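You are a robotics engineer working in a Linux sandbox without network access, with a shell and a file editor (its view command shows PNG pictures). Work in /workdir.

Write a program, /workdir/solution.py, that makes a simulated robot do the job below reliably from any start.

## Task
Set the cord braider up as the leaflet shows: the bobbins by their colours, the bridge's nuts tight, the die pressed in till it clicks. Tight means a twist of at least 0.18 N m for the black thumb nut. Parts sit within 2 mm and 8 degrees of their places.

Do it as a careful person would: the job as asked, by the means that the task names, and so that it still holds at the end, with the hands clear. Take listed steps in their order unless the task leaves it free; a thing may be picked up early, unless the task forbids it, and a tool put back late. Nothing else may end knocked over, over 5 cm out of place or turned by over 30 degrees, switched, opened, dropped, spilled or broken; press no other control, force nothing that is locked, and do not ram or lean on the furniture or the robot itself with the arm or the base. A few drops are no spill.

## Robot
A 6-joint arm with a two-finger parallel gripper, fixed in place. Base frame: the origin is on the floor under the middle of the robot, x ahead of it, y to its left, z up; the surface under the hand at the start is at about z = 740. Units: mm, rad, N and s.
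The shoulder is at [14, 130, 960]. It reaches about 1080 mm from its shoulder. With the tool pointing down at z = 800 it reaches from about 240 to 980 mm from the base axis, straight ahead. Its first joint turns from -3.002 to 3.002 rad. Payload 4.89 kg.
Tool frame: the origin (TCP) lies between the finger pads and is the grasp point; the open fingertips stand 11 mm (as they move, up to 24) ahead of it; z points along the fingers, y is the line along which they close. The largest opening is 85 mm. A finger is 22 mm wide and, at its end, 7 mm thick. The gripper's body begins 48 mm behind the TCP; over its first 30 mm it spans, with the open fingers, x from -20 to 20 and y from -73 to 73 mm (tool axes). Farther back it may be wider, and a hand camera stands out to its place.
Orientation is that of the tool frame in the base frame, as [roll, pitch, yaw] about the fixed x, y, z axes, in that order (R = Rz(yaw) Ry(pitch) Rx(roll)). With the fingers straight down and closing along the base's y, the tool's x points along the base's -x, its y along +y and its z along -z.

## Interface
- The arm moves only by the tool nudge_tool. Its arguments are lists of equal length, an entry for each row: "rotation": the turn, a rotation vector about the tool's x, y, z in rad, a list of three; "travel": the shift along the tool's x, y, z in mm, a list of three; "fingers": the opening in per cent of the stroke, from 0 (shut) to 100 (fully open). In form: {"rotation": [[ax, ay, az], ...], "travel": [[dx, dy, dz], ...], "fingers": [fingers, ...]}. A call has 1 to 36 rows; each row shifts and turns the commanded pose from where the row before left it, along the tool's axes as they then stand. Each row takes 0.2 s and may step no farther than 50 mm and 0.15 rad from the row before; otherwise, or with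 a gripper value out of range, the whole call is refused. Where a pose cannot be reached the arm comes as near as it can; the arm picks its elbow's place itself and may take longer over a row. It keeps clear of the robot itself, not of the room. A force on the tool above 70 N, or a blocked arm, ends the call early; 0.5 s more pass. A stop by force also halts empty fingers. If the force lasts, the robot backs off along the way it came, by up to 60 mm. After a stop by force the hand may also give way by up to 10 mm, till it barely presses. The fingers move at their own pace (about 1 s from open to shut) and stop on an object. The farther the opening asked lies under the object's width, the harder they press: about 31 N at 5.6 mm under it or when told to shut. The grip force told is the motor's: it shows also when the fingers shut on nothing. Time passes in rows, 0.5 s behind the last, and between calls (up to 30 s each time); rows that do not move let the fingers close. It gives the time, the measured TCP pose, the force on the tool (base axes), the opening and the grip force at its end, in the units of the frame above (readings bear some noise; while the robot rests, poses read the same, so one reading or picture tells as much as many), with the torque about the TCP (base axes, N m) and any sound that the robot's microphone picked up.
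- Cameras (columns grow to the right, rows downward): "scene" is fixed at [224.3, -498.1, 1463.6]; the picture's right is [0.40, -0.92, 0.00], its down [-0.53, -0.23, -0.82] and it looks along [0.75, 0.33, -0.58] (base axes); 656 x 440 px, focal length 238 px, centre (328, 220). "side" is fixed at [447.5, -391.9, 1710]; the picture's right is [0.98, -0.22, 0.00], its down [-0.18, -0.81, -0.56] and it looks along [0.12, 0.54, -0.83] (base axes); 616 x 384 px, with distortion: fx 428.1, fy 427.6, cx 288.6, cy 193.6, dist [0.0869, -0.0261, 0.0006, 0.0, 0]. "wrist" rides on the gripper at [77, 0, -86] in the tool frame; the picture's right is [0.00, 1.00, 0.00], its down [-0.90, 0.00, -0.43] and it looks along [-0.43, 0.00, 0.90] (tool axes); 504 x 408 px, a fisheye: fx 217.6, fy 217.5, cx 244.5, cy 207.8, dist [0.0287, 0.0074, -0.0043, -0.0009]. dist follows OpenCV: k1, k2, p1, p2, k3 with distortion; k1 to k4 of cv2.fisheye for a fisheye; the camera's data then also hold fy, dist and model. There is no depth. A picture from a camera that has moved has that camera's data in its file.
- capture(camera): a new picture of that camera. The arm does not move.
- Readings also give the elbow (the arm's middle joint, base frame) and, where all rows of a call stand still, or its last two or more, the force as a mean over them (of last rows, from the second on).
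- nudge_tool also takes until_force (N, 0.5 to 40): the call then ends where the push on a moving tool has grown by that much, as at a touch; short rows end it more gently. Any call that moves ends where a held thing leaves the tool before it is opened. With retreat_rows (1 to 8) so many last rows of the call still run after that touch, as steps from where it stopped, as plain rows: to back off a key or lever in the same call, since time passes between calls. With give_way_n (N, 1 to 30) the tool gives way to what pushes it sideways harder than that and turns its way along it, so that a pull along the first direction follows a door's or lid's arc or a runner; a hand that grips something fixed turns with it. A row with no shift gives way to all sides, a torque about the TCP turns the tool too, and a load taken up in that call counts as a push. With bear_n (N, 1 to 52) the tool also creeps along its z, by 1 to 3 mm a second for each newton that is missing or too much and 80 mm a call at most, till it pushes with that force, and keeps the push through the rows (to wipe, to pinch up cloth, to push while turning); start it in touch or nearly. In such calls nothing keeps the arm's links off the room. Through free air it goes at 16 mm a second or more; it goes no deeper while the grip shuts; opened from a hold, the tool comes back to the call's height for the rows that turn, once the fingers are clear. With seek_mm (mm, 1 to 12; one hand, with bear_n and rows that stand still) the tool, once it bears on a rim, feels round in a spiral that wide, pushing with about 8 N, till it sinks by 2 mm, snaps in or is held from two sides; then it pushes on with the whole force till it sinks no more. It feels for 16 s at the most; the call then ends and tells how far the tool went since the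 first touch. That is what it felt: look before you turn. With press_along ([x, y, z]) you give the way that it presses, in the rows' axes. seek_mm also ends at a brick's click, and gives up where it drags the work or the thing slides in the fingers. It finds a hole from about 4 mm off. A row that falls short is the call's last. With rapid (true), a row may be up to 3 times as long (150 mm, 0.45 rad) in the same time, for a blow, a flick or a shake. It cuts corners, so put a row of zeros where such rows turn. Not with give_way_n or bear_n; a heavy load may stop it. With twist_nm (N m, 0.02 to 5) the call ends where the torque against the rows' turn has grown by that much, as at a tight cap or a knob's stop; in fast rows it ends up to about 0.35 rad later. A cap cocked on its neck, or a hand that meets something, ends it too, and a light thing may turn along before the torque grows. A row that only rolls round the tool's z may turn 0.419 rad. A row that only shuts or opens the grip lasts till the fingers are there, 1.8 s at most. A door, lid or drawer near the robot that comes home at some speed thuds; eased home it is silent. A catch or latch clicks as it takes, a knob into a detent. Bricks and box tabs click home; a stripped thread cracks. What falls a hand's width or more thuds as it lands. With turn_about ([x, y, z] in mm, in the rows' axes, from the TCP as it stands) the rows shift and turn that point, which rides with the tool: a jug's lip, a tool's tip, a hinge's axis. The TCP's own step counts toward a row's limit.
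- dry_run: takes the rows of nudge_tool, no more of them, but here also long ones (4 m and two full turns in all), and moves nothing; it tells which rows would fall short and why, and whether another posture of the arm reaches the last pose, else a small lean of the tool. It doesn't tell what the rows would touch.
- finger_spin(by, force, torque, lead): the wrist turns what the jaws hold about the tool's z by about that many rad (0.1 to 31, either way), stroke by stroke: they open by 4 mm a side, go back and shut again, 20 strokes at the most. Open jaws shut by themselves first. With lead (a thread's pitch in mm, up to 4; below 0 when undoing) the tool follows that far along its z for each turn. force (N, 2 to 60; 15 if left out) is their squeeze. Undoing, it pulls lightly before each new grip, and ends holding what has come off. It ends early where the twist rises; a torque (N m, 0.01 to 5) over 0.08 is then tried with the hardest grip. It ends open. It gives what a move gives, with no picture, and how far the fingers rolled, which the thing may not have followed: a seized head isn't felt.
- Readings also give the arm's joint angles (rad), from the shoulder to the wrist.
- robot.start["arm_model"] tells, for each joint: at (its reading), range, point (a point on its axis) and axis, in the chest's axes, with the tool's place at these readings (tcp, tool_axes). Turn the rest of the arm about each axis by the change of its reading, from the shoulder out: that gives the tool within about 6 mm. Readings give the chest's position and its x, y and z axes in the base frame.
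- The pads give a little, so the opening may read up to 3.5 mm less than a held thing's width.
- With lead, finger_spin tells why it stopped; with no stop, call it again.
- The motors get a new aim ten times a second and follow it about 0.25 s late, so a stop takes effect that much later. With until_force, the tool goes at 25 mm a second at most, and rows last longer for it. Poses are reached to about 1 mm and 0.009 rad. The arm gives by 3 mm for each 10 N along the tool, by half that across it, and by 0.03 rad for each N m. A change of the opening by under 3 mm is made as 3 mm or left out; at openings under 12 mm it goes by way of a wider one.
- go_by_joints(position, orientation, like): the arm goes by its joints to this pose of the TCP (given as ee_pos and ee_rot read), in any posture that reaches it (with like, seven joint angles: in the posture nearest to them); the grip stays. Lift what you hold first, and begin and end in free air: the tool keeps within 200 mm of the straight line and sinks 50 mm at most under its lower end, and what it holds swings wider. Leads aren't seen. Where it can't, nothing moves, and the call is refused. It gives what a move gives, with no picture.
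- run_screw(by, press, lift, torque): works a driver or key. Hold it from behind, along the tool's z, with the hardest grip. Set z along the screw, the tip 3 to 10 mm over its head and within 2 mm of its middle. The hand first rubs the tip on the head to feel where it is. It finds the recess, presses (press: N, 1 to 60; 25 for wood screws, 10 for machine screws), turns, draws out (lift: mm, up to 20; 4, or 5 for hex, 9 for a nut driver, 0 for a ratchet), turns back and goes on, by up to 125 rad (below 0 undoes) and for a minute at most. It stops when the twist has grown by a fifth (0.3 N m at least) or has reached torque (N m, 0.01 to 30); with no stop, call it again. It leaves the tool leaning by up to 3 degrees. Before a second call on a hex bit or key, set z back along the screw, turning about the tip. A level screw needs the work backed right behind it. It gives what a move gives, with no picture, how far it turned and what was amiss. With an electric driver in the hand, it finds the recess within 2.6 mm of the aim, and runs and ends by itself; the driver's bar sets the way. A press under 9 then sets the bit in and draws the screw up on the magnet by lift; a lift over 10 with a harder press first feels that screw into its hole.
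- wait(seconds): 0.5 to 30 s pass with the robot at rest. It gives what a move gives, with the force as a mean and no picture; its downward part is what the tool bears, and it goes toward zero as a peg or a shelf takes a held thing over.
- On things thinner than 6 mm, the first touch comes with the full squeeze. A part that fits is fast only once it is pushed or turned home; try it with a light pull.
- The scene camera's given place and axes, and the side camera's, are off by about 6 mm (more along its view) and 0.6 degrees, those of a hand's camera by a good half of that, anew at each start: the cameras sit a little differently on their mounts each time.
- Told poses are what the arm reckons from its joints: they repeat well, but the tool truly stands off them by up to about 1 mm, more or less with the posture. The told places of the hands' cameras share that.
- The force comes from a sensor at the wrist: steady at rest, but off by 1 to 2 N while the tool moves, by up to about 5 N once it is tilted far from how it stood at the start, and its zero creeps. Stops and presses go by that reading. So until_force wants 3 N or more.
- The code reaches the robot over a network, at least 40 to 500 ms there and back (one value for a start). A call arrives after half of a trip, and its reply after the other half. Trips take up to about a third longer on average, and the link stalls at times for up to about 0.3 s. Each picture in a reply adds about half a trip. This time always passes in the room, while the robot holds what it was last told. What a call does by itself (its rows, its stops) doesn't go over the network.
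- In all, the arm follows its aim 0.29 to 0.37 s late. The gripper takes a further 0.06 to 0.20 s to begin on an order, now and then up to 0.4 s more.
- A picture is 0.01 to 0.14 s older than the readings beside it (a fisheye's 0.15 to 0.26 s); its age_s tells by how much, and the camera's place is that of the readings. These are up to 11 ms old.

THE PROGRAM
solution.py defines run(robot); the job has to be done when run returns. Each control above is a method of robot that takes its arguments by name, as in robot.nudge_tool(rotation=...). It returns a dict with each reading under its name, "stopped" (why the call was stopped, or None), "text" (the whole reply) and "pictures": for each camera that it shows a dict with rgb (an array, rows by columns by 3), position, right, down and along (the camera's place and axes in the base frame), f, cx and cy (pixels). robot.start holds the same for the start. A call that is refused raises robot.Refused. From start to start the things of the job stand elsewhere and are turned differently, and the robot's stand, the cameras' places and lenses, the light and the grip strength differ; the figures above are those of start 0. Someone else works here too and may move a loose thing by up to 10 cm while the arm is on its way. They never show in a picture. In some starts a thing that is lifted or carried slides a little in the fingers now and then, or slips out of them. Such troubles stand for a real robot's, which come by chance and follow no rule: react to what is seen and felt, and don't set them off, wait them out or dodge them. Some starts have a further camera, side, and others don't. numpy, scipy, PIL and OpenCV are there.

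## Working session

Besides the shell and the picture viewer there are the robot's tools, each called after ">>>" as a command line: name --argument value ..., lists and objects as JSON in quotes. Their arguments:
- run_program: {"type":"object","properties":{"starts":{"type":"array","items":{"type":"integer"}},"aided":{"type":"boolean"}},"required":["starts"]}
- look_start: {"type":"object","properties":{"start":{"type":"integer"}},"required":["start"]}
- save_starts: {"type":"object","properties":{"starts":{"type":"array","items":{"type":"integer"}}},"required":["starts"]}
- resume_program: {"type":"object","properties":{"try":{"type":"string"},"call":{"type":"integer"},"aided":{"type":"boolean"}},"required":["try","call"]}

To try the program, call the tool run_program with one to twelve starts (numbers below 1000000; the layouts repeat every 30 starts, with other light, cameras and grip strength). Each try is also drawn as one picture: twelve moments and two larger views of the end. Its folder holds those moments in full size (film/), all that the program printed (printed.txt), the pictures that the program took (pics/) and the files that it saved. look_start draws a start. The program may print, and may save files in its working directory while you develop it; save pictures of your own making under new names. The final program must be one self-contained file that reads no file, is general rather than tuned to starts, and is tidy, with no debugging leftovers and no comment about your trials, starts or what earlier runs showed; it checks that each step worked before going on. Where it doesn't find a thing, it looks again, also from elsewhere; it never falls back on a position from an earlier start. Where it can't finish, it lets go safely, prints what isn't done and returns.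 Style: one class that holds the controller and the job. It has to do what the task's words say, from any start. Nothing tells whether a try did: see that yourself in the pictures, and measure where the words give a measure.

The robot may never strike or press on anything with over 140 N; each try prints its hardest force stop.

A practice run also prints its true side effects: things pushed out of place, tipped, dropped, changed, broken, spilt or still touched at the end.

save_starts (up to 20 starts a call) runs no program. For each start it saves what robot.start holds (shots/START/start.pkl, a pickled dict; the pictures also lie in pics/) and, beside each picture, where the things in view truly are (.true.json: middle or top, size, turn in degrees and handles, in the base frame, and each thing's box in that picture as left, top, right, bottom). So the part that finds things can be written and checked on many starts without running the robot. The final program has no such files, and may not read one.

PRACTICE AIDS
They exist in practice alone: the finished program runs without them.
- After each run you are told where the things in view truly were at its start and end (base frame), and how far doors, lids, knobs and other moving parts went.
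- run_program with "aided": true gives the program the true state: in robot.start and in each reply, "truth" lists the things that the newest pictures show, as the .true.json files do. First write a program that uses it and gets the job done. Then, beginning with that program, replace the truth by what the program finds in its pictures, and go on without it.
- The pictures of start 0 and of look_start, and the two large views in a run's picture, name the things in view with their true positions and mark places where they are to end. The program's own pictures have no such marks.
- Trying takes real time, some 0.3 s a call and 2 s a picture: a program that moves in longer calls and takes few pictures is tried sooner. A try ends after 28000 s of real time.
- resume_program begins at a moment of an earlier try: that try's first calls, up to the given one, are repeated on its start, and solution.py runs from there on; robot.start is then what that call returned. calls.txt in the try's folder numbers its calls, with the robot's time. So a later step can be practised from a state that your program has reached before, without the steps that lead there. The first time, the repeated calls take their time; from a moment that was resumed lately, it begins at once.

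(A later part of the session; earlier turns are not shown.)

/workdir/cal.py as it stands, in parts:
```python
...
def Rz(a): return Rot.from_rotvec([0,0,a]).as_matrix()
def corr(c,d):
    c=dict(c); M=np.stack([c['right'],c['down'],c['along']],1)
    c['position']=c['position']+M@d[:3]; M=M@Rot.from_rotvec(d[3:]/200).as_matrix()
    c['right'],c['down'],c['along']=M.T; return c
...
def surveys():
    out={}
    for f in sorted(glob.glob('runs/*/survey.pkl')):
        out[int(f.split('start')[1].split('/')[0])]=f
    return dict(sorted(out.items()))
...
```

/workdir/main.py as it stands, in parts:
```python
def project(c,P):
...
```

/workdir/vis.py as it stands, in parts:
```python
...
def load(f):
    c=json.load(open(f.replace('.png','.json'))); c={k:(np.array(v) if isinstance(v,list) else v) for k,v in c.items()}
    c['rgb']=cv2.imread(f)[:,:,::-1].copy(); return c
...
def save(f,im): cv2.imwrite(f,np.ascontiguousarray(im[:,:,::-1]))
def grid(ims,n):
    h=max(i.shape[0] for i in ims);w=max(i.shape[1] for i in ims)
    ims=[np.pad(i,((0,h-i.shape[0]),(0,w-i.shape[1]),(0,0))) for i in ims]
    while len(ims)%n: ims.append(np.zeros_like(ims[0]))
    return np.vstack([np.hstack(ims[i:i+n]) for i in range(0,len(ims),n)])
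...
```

View /workdir/v/s.png

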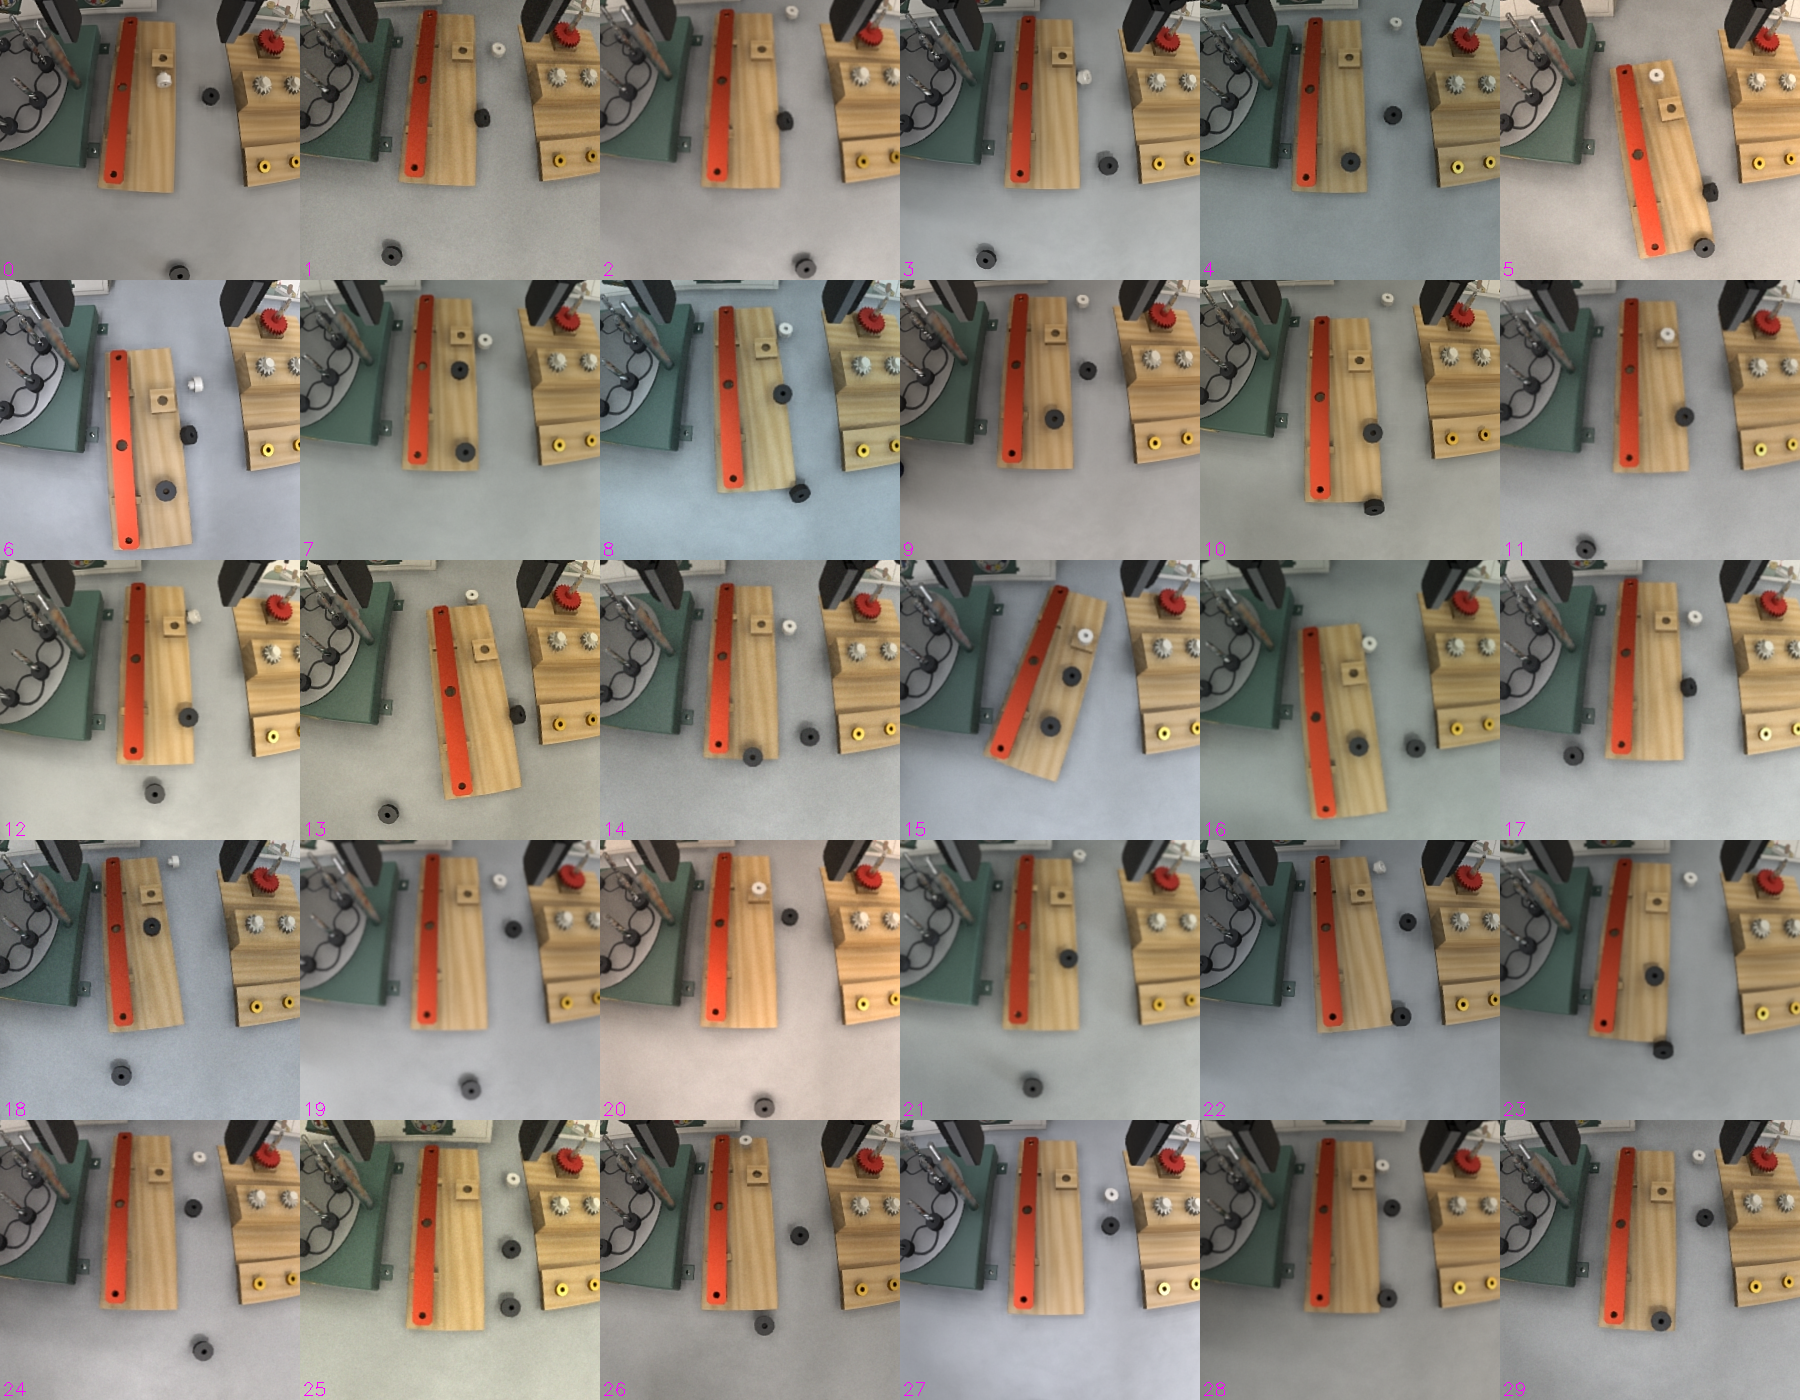

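```bash
cd /workdir && cat > col.py <<'E'
from cal import *
X=pickle.load(open('calib.pkl','rb'))
S={}; ex=[]
def samp(c,P):
    uv=project(c,P).astype(np.float32); ok=(uv[:,1]>215)&(np.hypot(uv[:,0]-244,uv[:,1]-208)<215)&(uv[:,1]<404) if 0 else (uv[:,1]<235)&(np.hypot(uv[:,0]-244,uv[:,1]-208)<200)&(uv[:,1]>4)
    if not ok.any(): return np.zeros((0,3))
    return cv2.remap(c['rgb'],uv[ok,0][None],uv[ok,1][None],cv2.INTER_LINEAR)[0].astype(float)
rng=np.random.default_rng(0)
for s,f in surveys().items():
    d=pickle.load(open(f,'rb')); x=X[s]; cs=[corr(c,x[4:]) for c in d['views'][:6]]
    B=lambda P: np.array(P)@Rz(x[3]).T+[x[0],x[1],0]
    T=B(np.c_[rng.uniform(-300,150,900),rng.uniform(-330,350,900),np.full(900,740)])
    tl=[]
    for c in cs:
        v=np.log(samp(c,T)+4); v=v[np.ptp(v,axis=1)<.3]; t=np.median(v,0); tl.append(t)
        def add(k,P):
            if len(P): S.setdefault(k,[]).append(np.log(samp(c,P)+4)-t)
        add('table',B(np.c_[rng.uniform(-330,-160,40),rng.uniform(-100,100,40),np.full(40,740)]))
        add('green',B(np.c_[rng.uniform(-105,-95,10),rng.uniform(-120,-80,10),np.full(10,776)]))
        for o in d['truth']:
            n=o['name']; C=np.array(o['centre']); a=rng.uniform(0,6.28,12); ring=np.c_[np.cos(a),np.sin(a),0*a]
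            if o['tilt']>0: continue
            if n.endswith('bobbin'):
                add(n+' top',C+ring*10+[0,0,28]); to=c['position']-C; 
                if np.hypot(*to[:2])>120:
                    to[2]=0; to/=np.linalg.norm(to); r=ring[ring@to>.6]; add(n+' side',C+r*14+np.outer(rng.uniform(-15,15,len(r)),[0,0,1]))
            if n=='black thumb nut': add(n,C+ring*8+[0,0,7])
            if n=='braiding die': add(n,C+ring*7+[0,0,9])
            if n=='die bridge':
                y=np.radians(o['yaw']); e=np.array([np.cos(y),np.sin(y),0]); g=np.array([np.sin(y),-np.cos(y),0]); add(n,C+np.outer(rng.uniform(15,100,12),e)+[0,0,4]); add('wood',C+np.outer(rng.uniform(-100,100,12),e)+35*g+[0,0,-14])
    ex.append(np.array(tl).mean(1))
for k,v in S.items():
    v=np.concatenate(v); F=np.c_[v.mean(1),v[:,0]-v[:,1],v[:,1]-v[:,2]]
    print(f'{k:22s}',*[n+str(np.percentile(F[:,i],[5,25,50,75,95]).round(2)) for i,n in enumerate(['L','rg','gb'])])
print(np.exp(np.array(ex)[::3]).round())
E
python col.py
```

```text
table                  L[-0.04  0.09  0.17  0.27  0.42] rg[-0.02 -0.01 -0.01  0.    0.01] gb[-0.04 -0.02 -0.01 -0.    0.  ]
green                  L[-0.59 -0.41 -0.29 -0.21 -0.14] rg[-0.25 -0.23 -0.2  -0.16 -0.12] gb[0.03 0.05 0.06 0.08 0.09]
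scarlet bobbin top     L[-0.77 -0.67 -0.55 -0.45 -0.31] rg[0.89 1.05 1.2  1.32 1.44] gb[-0.14 -0.11 -0.08 -0.06 -0.03]
scarlet bobbin side    L[-1.75 -1.37 -1.15 -0.99 -0.77] rg[1.01 1.37 1.47 1.55 1.68] gb[-0.19 -0.13 -0.09 -0.03  0.09]
ivory bobbin top       L[0.17 0.28 0.36 0.44 0.55] rg[0.02 0.03 0.04 0.04 0.05] gb[0.05 0.06 0.07 0.08 0.09]
ivory bobbin side      L[-0.62 -0.42 -0.27 -0.12  0.06] rg[0.02 0.04 0.06 0.07 0.1 ] gb[0.06 0.09 0.1  0.13 0.16]
navy bobbin top        L[-1.01 -0.84 -0.64 -0.48 -0.34] rg[-0.13 -0.09 -0.06 -0.04 -0.02] gb[-0.51 -0.43 -0.35 -0.27 -0.22]
navy bobbin side       L[-2.03 -1.79 -1.59 -1.37 -1.14] rg[-0.21 -0.15 -0.11 -0.07  0.  ] gb[-0.63 -0.55 -0.5  -0.44 -0.33]
lemon bobbin top       L[-0.32 -0.16 -0.09  0.    0.13] rg[0.1  0.12 0.12 0.13 0.14] gb[0.85 1.08 1.17 1.23 1.3 ]
lemon bobbin side      L[-1.11 -0.8  -0.61 -0.46 -0.2 ] rg[-0.12  0.14  0.16  0.18  0.21] gb[0.1  1.23 1.37 1.49 1.68]
die bridge             L[-1.12 -1.03 -0.9  -0.68 -0.35] rg[0.02 1.   1.04 1.07 1.1 ] gb[0.03 0.42 0.47 0.51 0.56]
wood                   L[-0.51 -0.18 -0.05  0.1   0.28] rg[0.15 0.17 0.18 0.19 0.32] gb[0.24 0.3  0.32 0.34 0.37]
black thumb nut        L[-1.04 -0.84 -0.7  -0.52 -0.23] rg[-0.03 -0.01  0.    0.02  0.04] gb[-0.05 -0.03 -0.01  0.    0.03]
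braiding die           L[0.18 0.27 0.33 0.45 0.67] rg[0.01 0.02 0.03 0.04 0.05] gb[0.02 0.03 0.04 0.05 0.06]
[[120.  96. 117. 103. 135. 101.]
 [124. 111. 128. 113. 135. 103.]
 [159. 139. 146. 127. 167. 135.]
 [118. 102. 105. 108. 145.  89.]
 [126. 106. 133. 120. 172. 120.]
 [133. 110. 129. 117. 144. 106.]
 [147. 122. 134. 129. 173. 104.]
 [149. 116. 153. 143. 143. 116.]
 [134. 102. 141. 121. 161. 108.]
 [146. 110. 147. 121. 165. 123.]]
```

```bash
cd /workdir
cat > a_head.py <<'E'
"""Sets the cord braider up as its leaflet shows: bobbins, bridge, thumb nuts, die.

Lengths are in mm and poses are 4 x 4 matrices in the robot's base frame. The bench frame has its
origin on the floor under the braider's middle, x toward the leaflet and y to the left.
"""
import itertools
import math
from types import SimpleNamespace as Record

import cv2
import numpy as np
from scipy.optimize import least_squares, linear_sum_assignment
from scipy.spatial.transform import Rotation

X, Y, Z = np.eye(3)
DOWN = np.diag([-1.0, 1.0, -1.0])

# The braider and its bench.
TABLE, BASE_TOP, DISC, CARRIER_TOP, SPINDLE_TOP = 740.0, 776.0, 780.0, 792.0, 852.0
SHOULDER, STUD_TOP, POST_Y, SPINDLE_RING = 890.0, 912.0, 120.0, 74.0
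WALL_Y, NEIGHBOUR_Y = 372.0, -350.0
LEAFLET_LEAN = math.radians(62)
COLOURS = ('scarlet', 'ivory', 'navy', 'lemon')

# Hue as (log red/green, log green/blue) against the grey table, and how far it may stray.
HUES = dict(scarlet=(1.35, -.05, .55, .25), ivory=(.055, .095, .06, .06), navy=(-.08, -.48, .2, .25),
            lemon=(.14, 1.3, .2, .55), bridge=(1.05, .48, .35, .25), wood=(.18, .32, .1, .13),
            green=(-.22, .06, .12, .1), nut=(0, 0, .12, .14), die=(.03, .04, .06, .08),
            paper=(.04, .07, .06, .07))


# ---------------------------------------------------------------- geometry

def turn(vector):
    """Rotation matrices of rotation vectors."""
    vector = np.asarray(vector, float)
    return Rotation.from_rotvec(vector.reshape(-1, 3)).as_matrix().reshape(vector.shape + (3,))


def frame(position=(0, 0, 0), axes=np.eye(3)):
    """Poses from positions and rotation matrices; both may be stacks."""
    position, axes = np.asarray(position, float), np.asarray(axes, float)
    pose = np.zeros(np.broadcast_shapes(position.shape[:-1], axes.shape[:-2]) + (4, 4))
    pose[..., :3, :3], pose[..., :3, 3], pose[..., 3, 3] = axes, position, 1
    return pose


def shifted(pose, by):
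    return frame(pose[..., :3, 3] + by, pose[..., :3, :3])


def carry(pose, points):
    """Points given in a pose's frame, in the outer frame."""
    return np.asarray(points, float) @ np.swapaxes(pose[..., :3, :3], -1, -2) + (
        pose[:3, 3] if pose.ndim == 2 else pose[..., None, :3, 3])


def unit(vector):
    return vector / (np.linalg.norm(vector, axis=-1, keepdims=True) + 1e-9)


def lean_of(axis):
    """The rotation vector that leans the vertical over to the given axis."""
    return unit(np.cross(Z, axis) + 1e-7 * X) * np.arccos(np.clip(axis[..., 2:], -1, 1))


def tilt_of(pose):
    """Degrees between a pose's z and the vertical."""
    return np.degrees(np.arccos(np.clip(pose[..., 2, 2], -1, 1)))


def lattice(*ranges):
    """All combinations of the given values, one in each row."""
    return np.stack(np.meshgrid(*ranges, indexing='ij'), -1).reshape(-1, len(ranges)).astype(float)


def apart(a, b):
    return float(np.linalg.norm(a[:3, 3] - b[:3, 3]))


# ---------------------------------------------------------------- shapes
# An edge sample holds: point, tangent times length, the normals of its two faces, outward direction.

def circle(radius, z, face, count, hole=False, x=0.0):
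    angle = np.arange(count) * 2 * math.pi / count
    radial = np.c_[np.cos(angle), np.sin(angle), 0 * angle]
    flat = np.tile(face * Z, (count, 1))
    step = np.cross(Z, radial) * 2 * math.pi * radius / count
    sides = (flat, -radial) if hole else (radial, radial + flat)
    return np.stack([radial * radius + [x, 0, z], step, flat, *sides], 1)


def box_edges(size, spacing):
    half, rows = np.array(size) / 2, []
    for along, a, b in ((X, Y, Z), (Y, Z, X), (Z, X, Y)):
        length = 2 * half @ along
        count = math.ceil(length / spacing) + 2 if length > 10 else 0
        for i, j, k in itertools.product(range(count), (-1, 1), (-1, 1)):
            point = along * length * ((i + .5) / count - .5) + (j * a + k * b) * half
            rows.append([point, along * length / count, j * a, k * b, j * a + k * b])
    return np.array(rows)


def turned_shape(steps, bore, rim):
    """A turned part of cylinders (radius, low end, high end), the one it is held by first."""
    low, high = min(s[1] for s in steps), max(s[2] for s in steps)
    edges = [circle(rim, high, 1, 24), circle(rim, steps[0][1], -1, 24),
             circle(bore, high, 1, 10, True), circle(bore, low, -1, 10, True)]
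    edges += [circle(r, a, -1, 14) for r, a, _ in steps[1:]]
    walls = [(r, a + (b - a) * (i + .5) / n, (b - a) / n, side) for r, a, b in steps
             for n in [2 + int((b - a) / 8)] for i in range(n) for side in (-1, 1)]
    return Record(edges=np.concatenate(edges), walls=np.array(walls), steps=steps, radius=rim,
                  low=low, high=high)


def flat_shape(size, spacing, holes=()):
    edges = [box_edges(size, spacing)]
    edges += [circle(r, face * size[2] / 2, face, 12, True, x) for x, r in holes for face in (1, -1)]
    return Record(edges=np.concatenate(edges), walls=None, size=size, low=-size[2] / 2, high=size[2] / 2)


BOBBIN = turned_shape([(14, -28, 28)], 4.5, 15)
SHAPES = dict(
    {colour: BOBBIN for colour in COLOURS},
    nut=turned_shape([(13, -2, 7), (7, -7, -2)], 3.5, 13),
    die=turned_shape([(11, -3, 9), (6, -9, -3)], 2.5, 11),
    bridge=flat_shape((264, 24, 8), 12, [(-POST_Y, 3.8), (0, 6), (POST_Y, 3.8)]),
    bobbin_board=flat_shape((255, 116, 8), 20),
    bridge_board=flat_shape((280, 100, 8), 20),
    leaflet=flat_shape((300, 420, .5), 20),
    plan=flat_shape((69, 84, .1), 8, [(0, 32)]))
PAINT = dict(bobbin_board='wood', bridge_board='wood', leaflet='paper', plan='green')


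def reach_down(kind, poses):
    """How far a turned part's lowest point lies under its middle."""
    shape, up = SHAPES[kind], poses[..., 2, 2]
    side = np.sqrt(np.maximum(1 - up ** 2, 0))
    steps = [(shape.radius, *shape.steps[0][1:])] + shape.steps[1:]
    return np.max([r * side - z * up for r, *ends in steps for z in ends], 0)


def fingertip(opening):
    """How far the fingertips stand ahead of the TCP."""
    return 24 - 13.5 * (max(opening - 15, 0) / 70) ** 2


def hand_boxes(opening):
    """The gripper as boxes (lowest corner, highest corner) in the tool frame."""
    tip, pad = fingertip(opening), opening / 2
    links = 66 + 8 * (opening / 85) ** 3
    half = np.array([[(-11, pad, tip - 38), (11, pad + 7, tip)],
                     [(-11, pad + 7, tip - 38), (11, pad + 13, tip - 6)],
                     [(-14, pad, tip - 60), (14, pad + 31, tip - 38)],
                     [(-20, 0, -105), (20, links, tip - 58)]])
    return np.concatenate([half, np.sort(half * [1, -1, 1], 1)])


# ---------------------------------------------------------------- pictures

def lens(view, rays):
    """Pixels of rays given in the camera's axes."""
    x, y, z = np.moveaxis(rays, -1, 0)
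    r = np.sqrt(x * x + y * y) + 1e-6
    k = view.dist
    if view.fisheye:
        t = np.arctan2(r, z)
        t2 = np.minimum(t * t, 2.5)
        gain = t * (1 + t2 * (k[0] + t2 * (k[1] + t2 * (k[2] + t2 * k[3])))) / r
    else:
        z = np.maximum(z, .2 * r)
        t2 = np.minimum((r / z) ** 2, 1.2)
        gain = (1 + t2 * (k[0] + t2 * k[1])) / z
    return np.stack([view.cx + view.f * gain * x, view.cy + view.fy * gain * y], -1).astype(np.float32)


def project(view, points):
    return lens(view, (points - view.pose[:3, 3]) @ view.pose[:3, :3])


def sample(image, pixels):
    """The image's values at pixels of shape (rows, columns, 2); zero outside it."""
    return cv2.remap(image, pixels, None, cv2.INTER_LINEAR)


def make_view(picture):
    pose = frame(picture['position'], np.c_[picture['right'], picture['down'], picture['along']])
    rgb = np.asarray(picture['rgb'], np.float32)
    return Record(rgb=rgb, told=pose, pose=pose, f=picture['f'], fy=picture.get('fy', picture['f']),
                  cx=picture['cx'], cy=picture['cy'], fisheye=picture.get('model') == 'fisheye',
                  dist=[float(k) for k in picture.get('dist', [0] * 4)],
                  clear=np.ones(rgb.shape[:2], np.float32), layers={})


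def mask_hand(view, tool, opening):
    """Marks what lies outside the fisheye's circle or behind the gripper."""
    lit = cv2.morphologyEx((view.rgb.max(2) > 12).astype(np.uint8), cv2.MORPH_OPEN, np.ones((3, 3)))
    clear = np.zeros_like(lit)
    cv2.fillConvexPoly(clear, cv2.convexHull(cv2.findNonZero(lit)), 1)
    clear = cv2.erode(clear, np.ones((13, 13)), borderValue=0)
    for low, high in hand_boxes(opening):
        corners = lattice(*np.linspace(low - .7, high + .7, 4).T)
        outline = cv2.convexHull(project(view, carry(tool, corners)).round().astype(np.int32))
        cv2.fillConvexPoly(clear, outline, 0)
    view.clear = clear.astype(np.float32)


def balance(view):
    """The picture in units of the table's grey, and its brightness against the surroundings."""
    if 'grey' not in view.layers:
        logs = np.log(view.rgb[(view.clear > 0) & (view.rgb.min(2) > 45)][::7] + 4)
        hues = logs - logs.mean(1, keepdims=True)
        cast = np.median(hues, 0) if getattr(view, 'cast', None) is None else view.cast
        for width in (.08, .04, .03):
            plain = np.abs(hues - cast).max(1) < width
            cast = np.median(hues[plain], 0) if plain.any() else cast
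        level = np.median(logs[plain].mean(1)) if plain.any() else logs.mean()
        grey = ((view.rgb + 4) / np.exp(cast + level)).astype(np.float32)
        light = np.where(view.clear > 0, grey[..., :2].mean(2), 1)
        around = cv2.medianBlur(np.clip(light[::2, ::2] * 100, 1, 255).astype(np.uint8), 41)
        view.layers['grey'] = grey
        view.layers['light'] = np.log(light * 100 / cv2.resize(around, light.shape[::-1]))
    return view.layers['grey'], view.layers['light']


def likeness(view, paint):
    """For each pixel, from 0 to 1, how much it looks like the given paint."""
    if paint not in view.layers:
        grey, light = balance(view)
        logs = np.log(cv2.GaussianBlur(grey, (0, 0), .8))
        rg, gb, rg_width, gb_width = HUES[paint]
        off = (((logs[..., 0] - logs[..., 1] - rg) / rg_width) ** 2
               + ((logs[..., 1] - logs[..., 2] - gb) / gb_width) ** 2)
        like = 1 / (1 + off ** 2)
        if paint == 'nut':
            like *= np.clip((-light - .2) / .3, 0, 1)
        if paint == 'die':
            like *= np.clip((light + .02) / .2, 0, 1)
        view.layers[paint] = (like * view.clear).astype(np.float32)
    return view.layers[paint]


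def outline(shape, eye):
    """Edge points seen from eyes (in the shape's frame): sight lines, normals, lengths, silhouette flags."""
    edges = np.broadcast_to(shape.edges, (len(eye),) + shape.edges.shape)
    if shape.walls is not None:
        radius, z, length, side = shape.walls.T
        spread = np.arccos(np.minimum(radius / (np.hypot(eye[:, :1], eye[:, 1:2]) + 1e-6), 1))
        angle = np.arctan2(eye[:, 1:2], eye[:, :1]) + side * spread
        radial = np.stack([np.cos(angle), np.sin(angle), 0 * angle], -1)
        toward = np.broadcast_to(eye[:, None], radial.shape)
        walls = [radial * radius[:, None] + np.outer(z, Z), 0 * radial + np.outer(length, Z),
                 toward, -toward, radial]
        edges = np.concatenate([edges, np.stack(walls, 2)], 1)
    point, step, face_a, face_b, outward = np.moveaxis(edges.astype(np.float32), 2, 0)
    sight = unit(point - eye[:, None].astype(np.float32))
    a, b = np.einsum('nki,nki->nk', sight, face_a) < 0, np.einsum('nki,nki->nk', sight, face_b) < 0
    seen = a | b
    if shape.walls is not None:
        under = shape.steps[0][1] - point[..., 2]
        hit = point[..., :2] + sight[..., :2] * (under / np.minimum(sight[..., 2], -1e-3))[..., None]
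        seen &= ~((under > .1) & (np.hypot(hit[..., 0], hit[..., 1]) < shape.radius))
    normal = np.cross(step, sight)
    length = np.linalg.norm(normal, axis=-1)
    normal *= (np.sign(np.einsum('nki,nki->nk', normal, outward)) / (length + 1e-6))[..., None]
    hole = np.einsum('nki,nki->nk', face_a, face_b) > .9
    return sight, normal, length * seen, (a != b) | hole


def evidence(view, kind, poses, width):
    """For each pose, the outline's length in view and how much of it the picture bears out."""
    axes = poses[:, :3, :3]
    eye = np.einsum('nji,nj->ni', axes, view.pose[:3, 3] - poses[:, :3, 3])
    sight, normal, length, silhouette = outline(SHAPES[kind], eye)
    pixels = max(1, round(width * view.f / np.linalg.norm(eye[0])))
    key = PAINT.get(kind, kind), pixels
    if key not in view.layers:
        stack = np.dstack([balance(view)[0], likeness(view, key[0])])
        view.layers[key] = cv2.GaussianBlur(stack, (0, 0), .55 * pixels)
    to_camera = (np.swapaxes(axes, 1, 2) @ view.pose[:3, :3]).astype(np.float32)
    sight, normal = sight @ to_camera, normal @ to_camera * (pixels / view.f)
    inner, outer = lens(view, sight - normal), lens(view, sight + normal)
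    length = length * sample(view.clear, inner) * sample(view.clear, outer)
    inner, outer = sample(view.layers[key], inner), sample(view.layers[key], outer)
    contrast = np.linalg.norm(inner[..., :3] - outer[..., :3], axis=-1)
    edge = contrast / (contrast + .15)
    paint = np.where(silhouette, inner[..., 3] - outer[..., 3], (inner[..., 3] + outer[..., 3] - 1) / 4)
    return length.sum(1), (length * (edge + .5 * paint)).sum(1)


def merit(views, kind, poses, width):
    total = 0
    for view in views:
        length, borne = evidence(view, kind, poses, width)
        total = total + borne - .3 * length
    return total


def support(views, kind, pose):
    """How well the pictures bear one pose out: about 0.1 for nothing there, over 0.4 for a match."""
    length, borne = np.sum([evidence(view, kind, pose[None], .5) for view in views], 0)[:, 0]
    return float(borne / (length + 20))


def freedom(shifts=(), turns=()):
    """The ways in which a fit may move a pose; each vector's length is the first spread."""
    return np.array([np.r_[s, 0, 0, 0] for s in shifts] + [np.r_[0, 0, 0, t] for t in turns], float)


def refine(views, kind, pose, ways, widths=(3, 1.5, .5)):
    """Moves a pose along the given ways till its outline fits the pictures; gives it with its merit."""
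    random = np.random.default_rng(0)
    mean, spread = np.zeros(len(ways)), np.eye(len(ways))

    def poses_at(amounts):
        twist = amounts @ ways
        return frame(pose[:3, 3] + twist[:, :3], turn(twist[:, 3:]) @ pose[:3, :3])

    for width in widths:
        for _ in range(4):
            amounts = random.multivariate_normal(mean, spread, 20 * len(ways))
            amounts[0] = mean
            best = amounts[np.argsort(-merit(views, kind, poses_at(amounts), width))[:3 * len(ways)]]
            spread = .35 * spread + .65 * (best - mean).T @ (best - mean) / len(best)
            mean = best.mean(0)
    poses = poses_at(mean[None])
    return poses[0], float(merit(views, kind, poses, widths[-1])[0])


def paint_map(views, paint, points, blur=1.0):
    """The mean likeness to a paint at points (rows, columns, 3) over the views that show them well."""
    total, count = 0, .3
    for view in views:
        pixels, rays = project(view, points), points - view.pose[:3, 3]
        weight = sample(view.clear, pixels) * np.minimum(-unit(rays)[..., 2] / .8, 1) ** 4
        total = total + weight * sample(cv2.GaussianBlur(likeness(view, paint), (0, 0), blur), pixels)
        count = count + weight
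    return (total / count).astype(np.float32)


def find_rectangle(image, pitch, size, hole=0.0):
    """Score, place (mm from the map's first cell) and turn of a rectangle in a map of rows along x."""
    cells = np.arange(-int(math.hypot(*size) / 2 / pitch) - 8, int(math.hypot(*size) / 2 / pitch) + 9) * pitch
    x, y = np.meshgrid(cells, cells, indexing='ij')
    best = (-1.0, None, None)
    for angle in np.radians(np.arange(0, 180, 4)):
        beyond = np.maximum(abs(x * math.cos(angle) + y * math.sin(angle)) - size[0] / 2,
                            abs(y * math.cos(angle) - x * math.sin(angle)) - size[1] / 2)
        inside = (beyond < 0) & (np.hypot(x, y) >= hole)
        outside = (beyond > 8) & (beyond < 30) | (np.hypot(x, y) < hole - 10)
        scores = cv2.filter2D(image, -1, (inside / inside.sum() - outside / outside.sum()).astype(np.float32),
                              borderType=cv2.BORDER_CONSTANT)
        cell = np.unravel_index(scores.argmax(), scores.shape)
        if scores[cell] > best[0]:
            best = float(scores[cell]), np.array(cell) * pitch, angle
    return best
E
cat > t0.py <<'E'
from a_head import *
import pickle, cal, vis, time
np.set_printoptions(suppress=True,precision=2,linewidth=200)
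CAL=pickle.load(open('calib.pkl','rb'))
KIND={'scarlet bobbin':'scarlet','ivory bobbin':'ivory','navy bobbin':'navy','lemon bobbin':'lemon','black thumb nut':'nut','braiding die':'die','die bridge':'bridge'}
def get(s):
    d=pickle.load(open(cal.surveys()[s],'rb')); x=CAL[s]; vs=[]
    for c in d['views']:
        v=make_view(c); v.pose=v.told@frame(x[4:7],turn(x[7:]/200)); v.tool=frame(c['ee_pos'],Rotation.from_euler('xyz',c['ee_rot']).as_matrix()); mask_hand(v,v.tool,85); vs.append(v)
    return vs,frame([x[0],x[1],0],turn(Z*x[3])),[(KIND[t['name']],np.array(t['centre']),t['tilt'],t['yaw']) for t in d['truth'] if t['name'] in KIND],d
if __name__=='__main__':
    vs,B,T,d=get(19); ims=[]
    for v in (vs[1],vs[5]):
        im=v.rgb*(.4+.6*v.clear[...,None])+[60,0,0]*(1-v.clear[...,None]); ims.append(im.astype(np.uint8)[::-1,::-1])
        for ps in (('scarlet','lemon','navy'),('ivory','die','nut'),('bridge','wood','green')):
            ims.append((np.dstack([likeness(v,p) for p in ps])*255).astype(np.uint8)[::-1,::-1])
    vis.save('v/s.png',vis.grid(ims,4))
E
python t0.py
```

```text
(no output)
```

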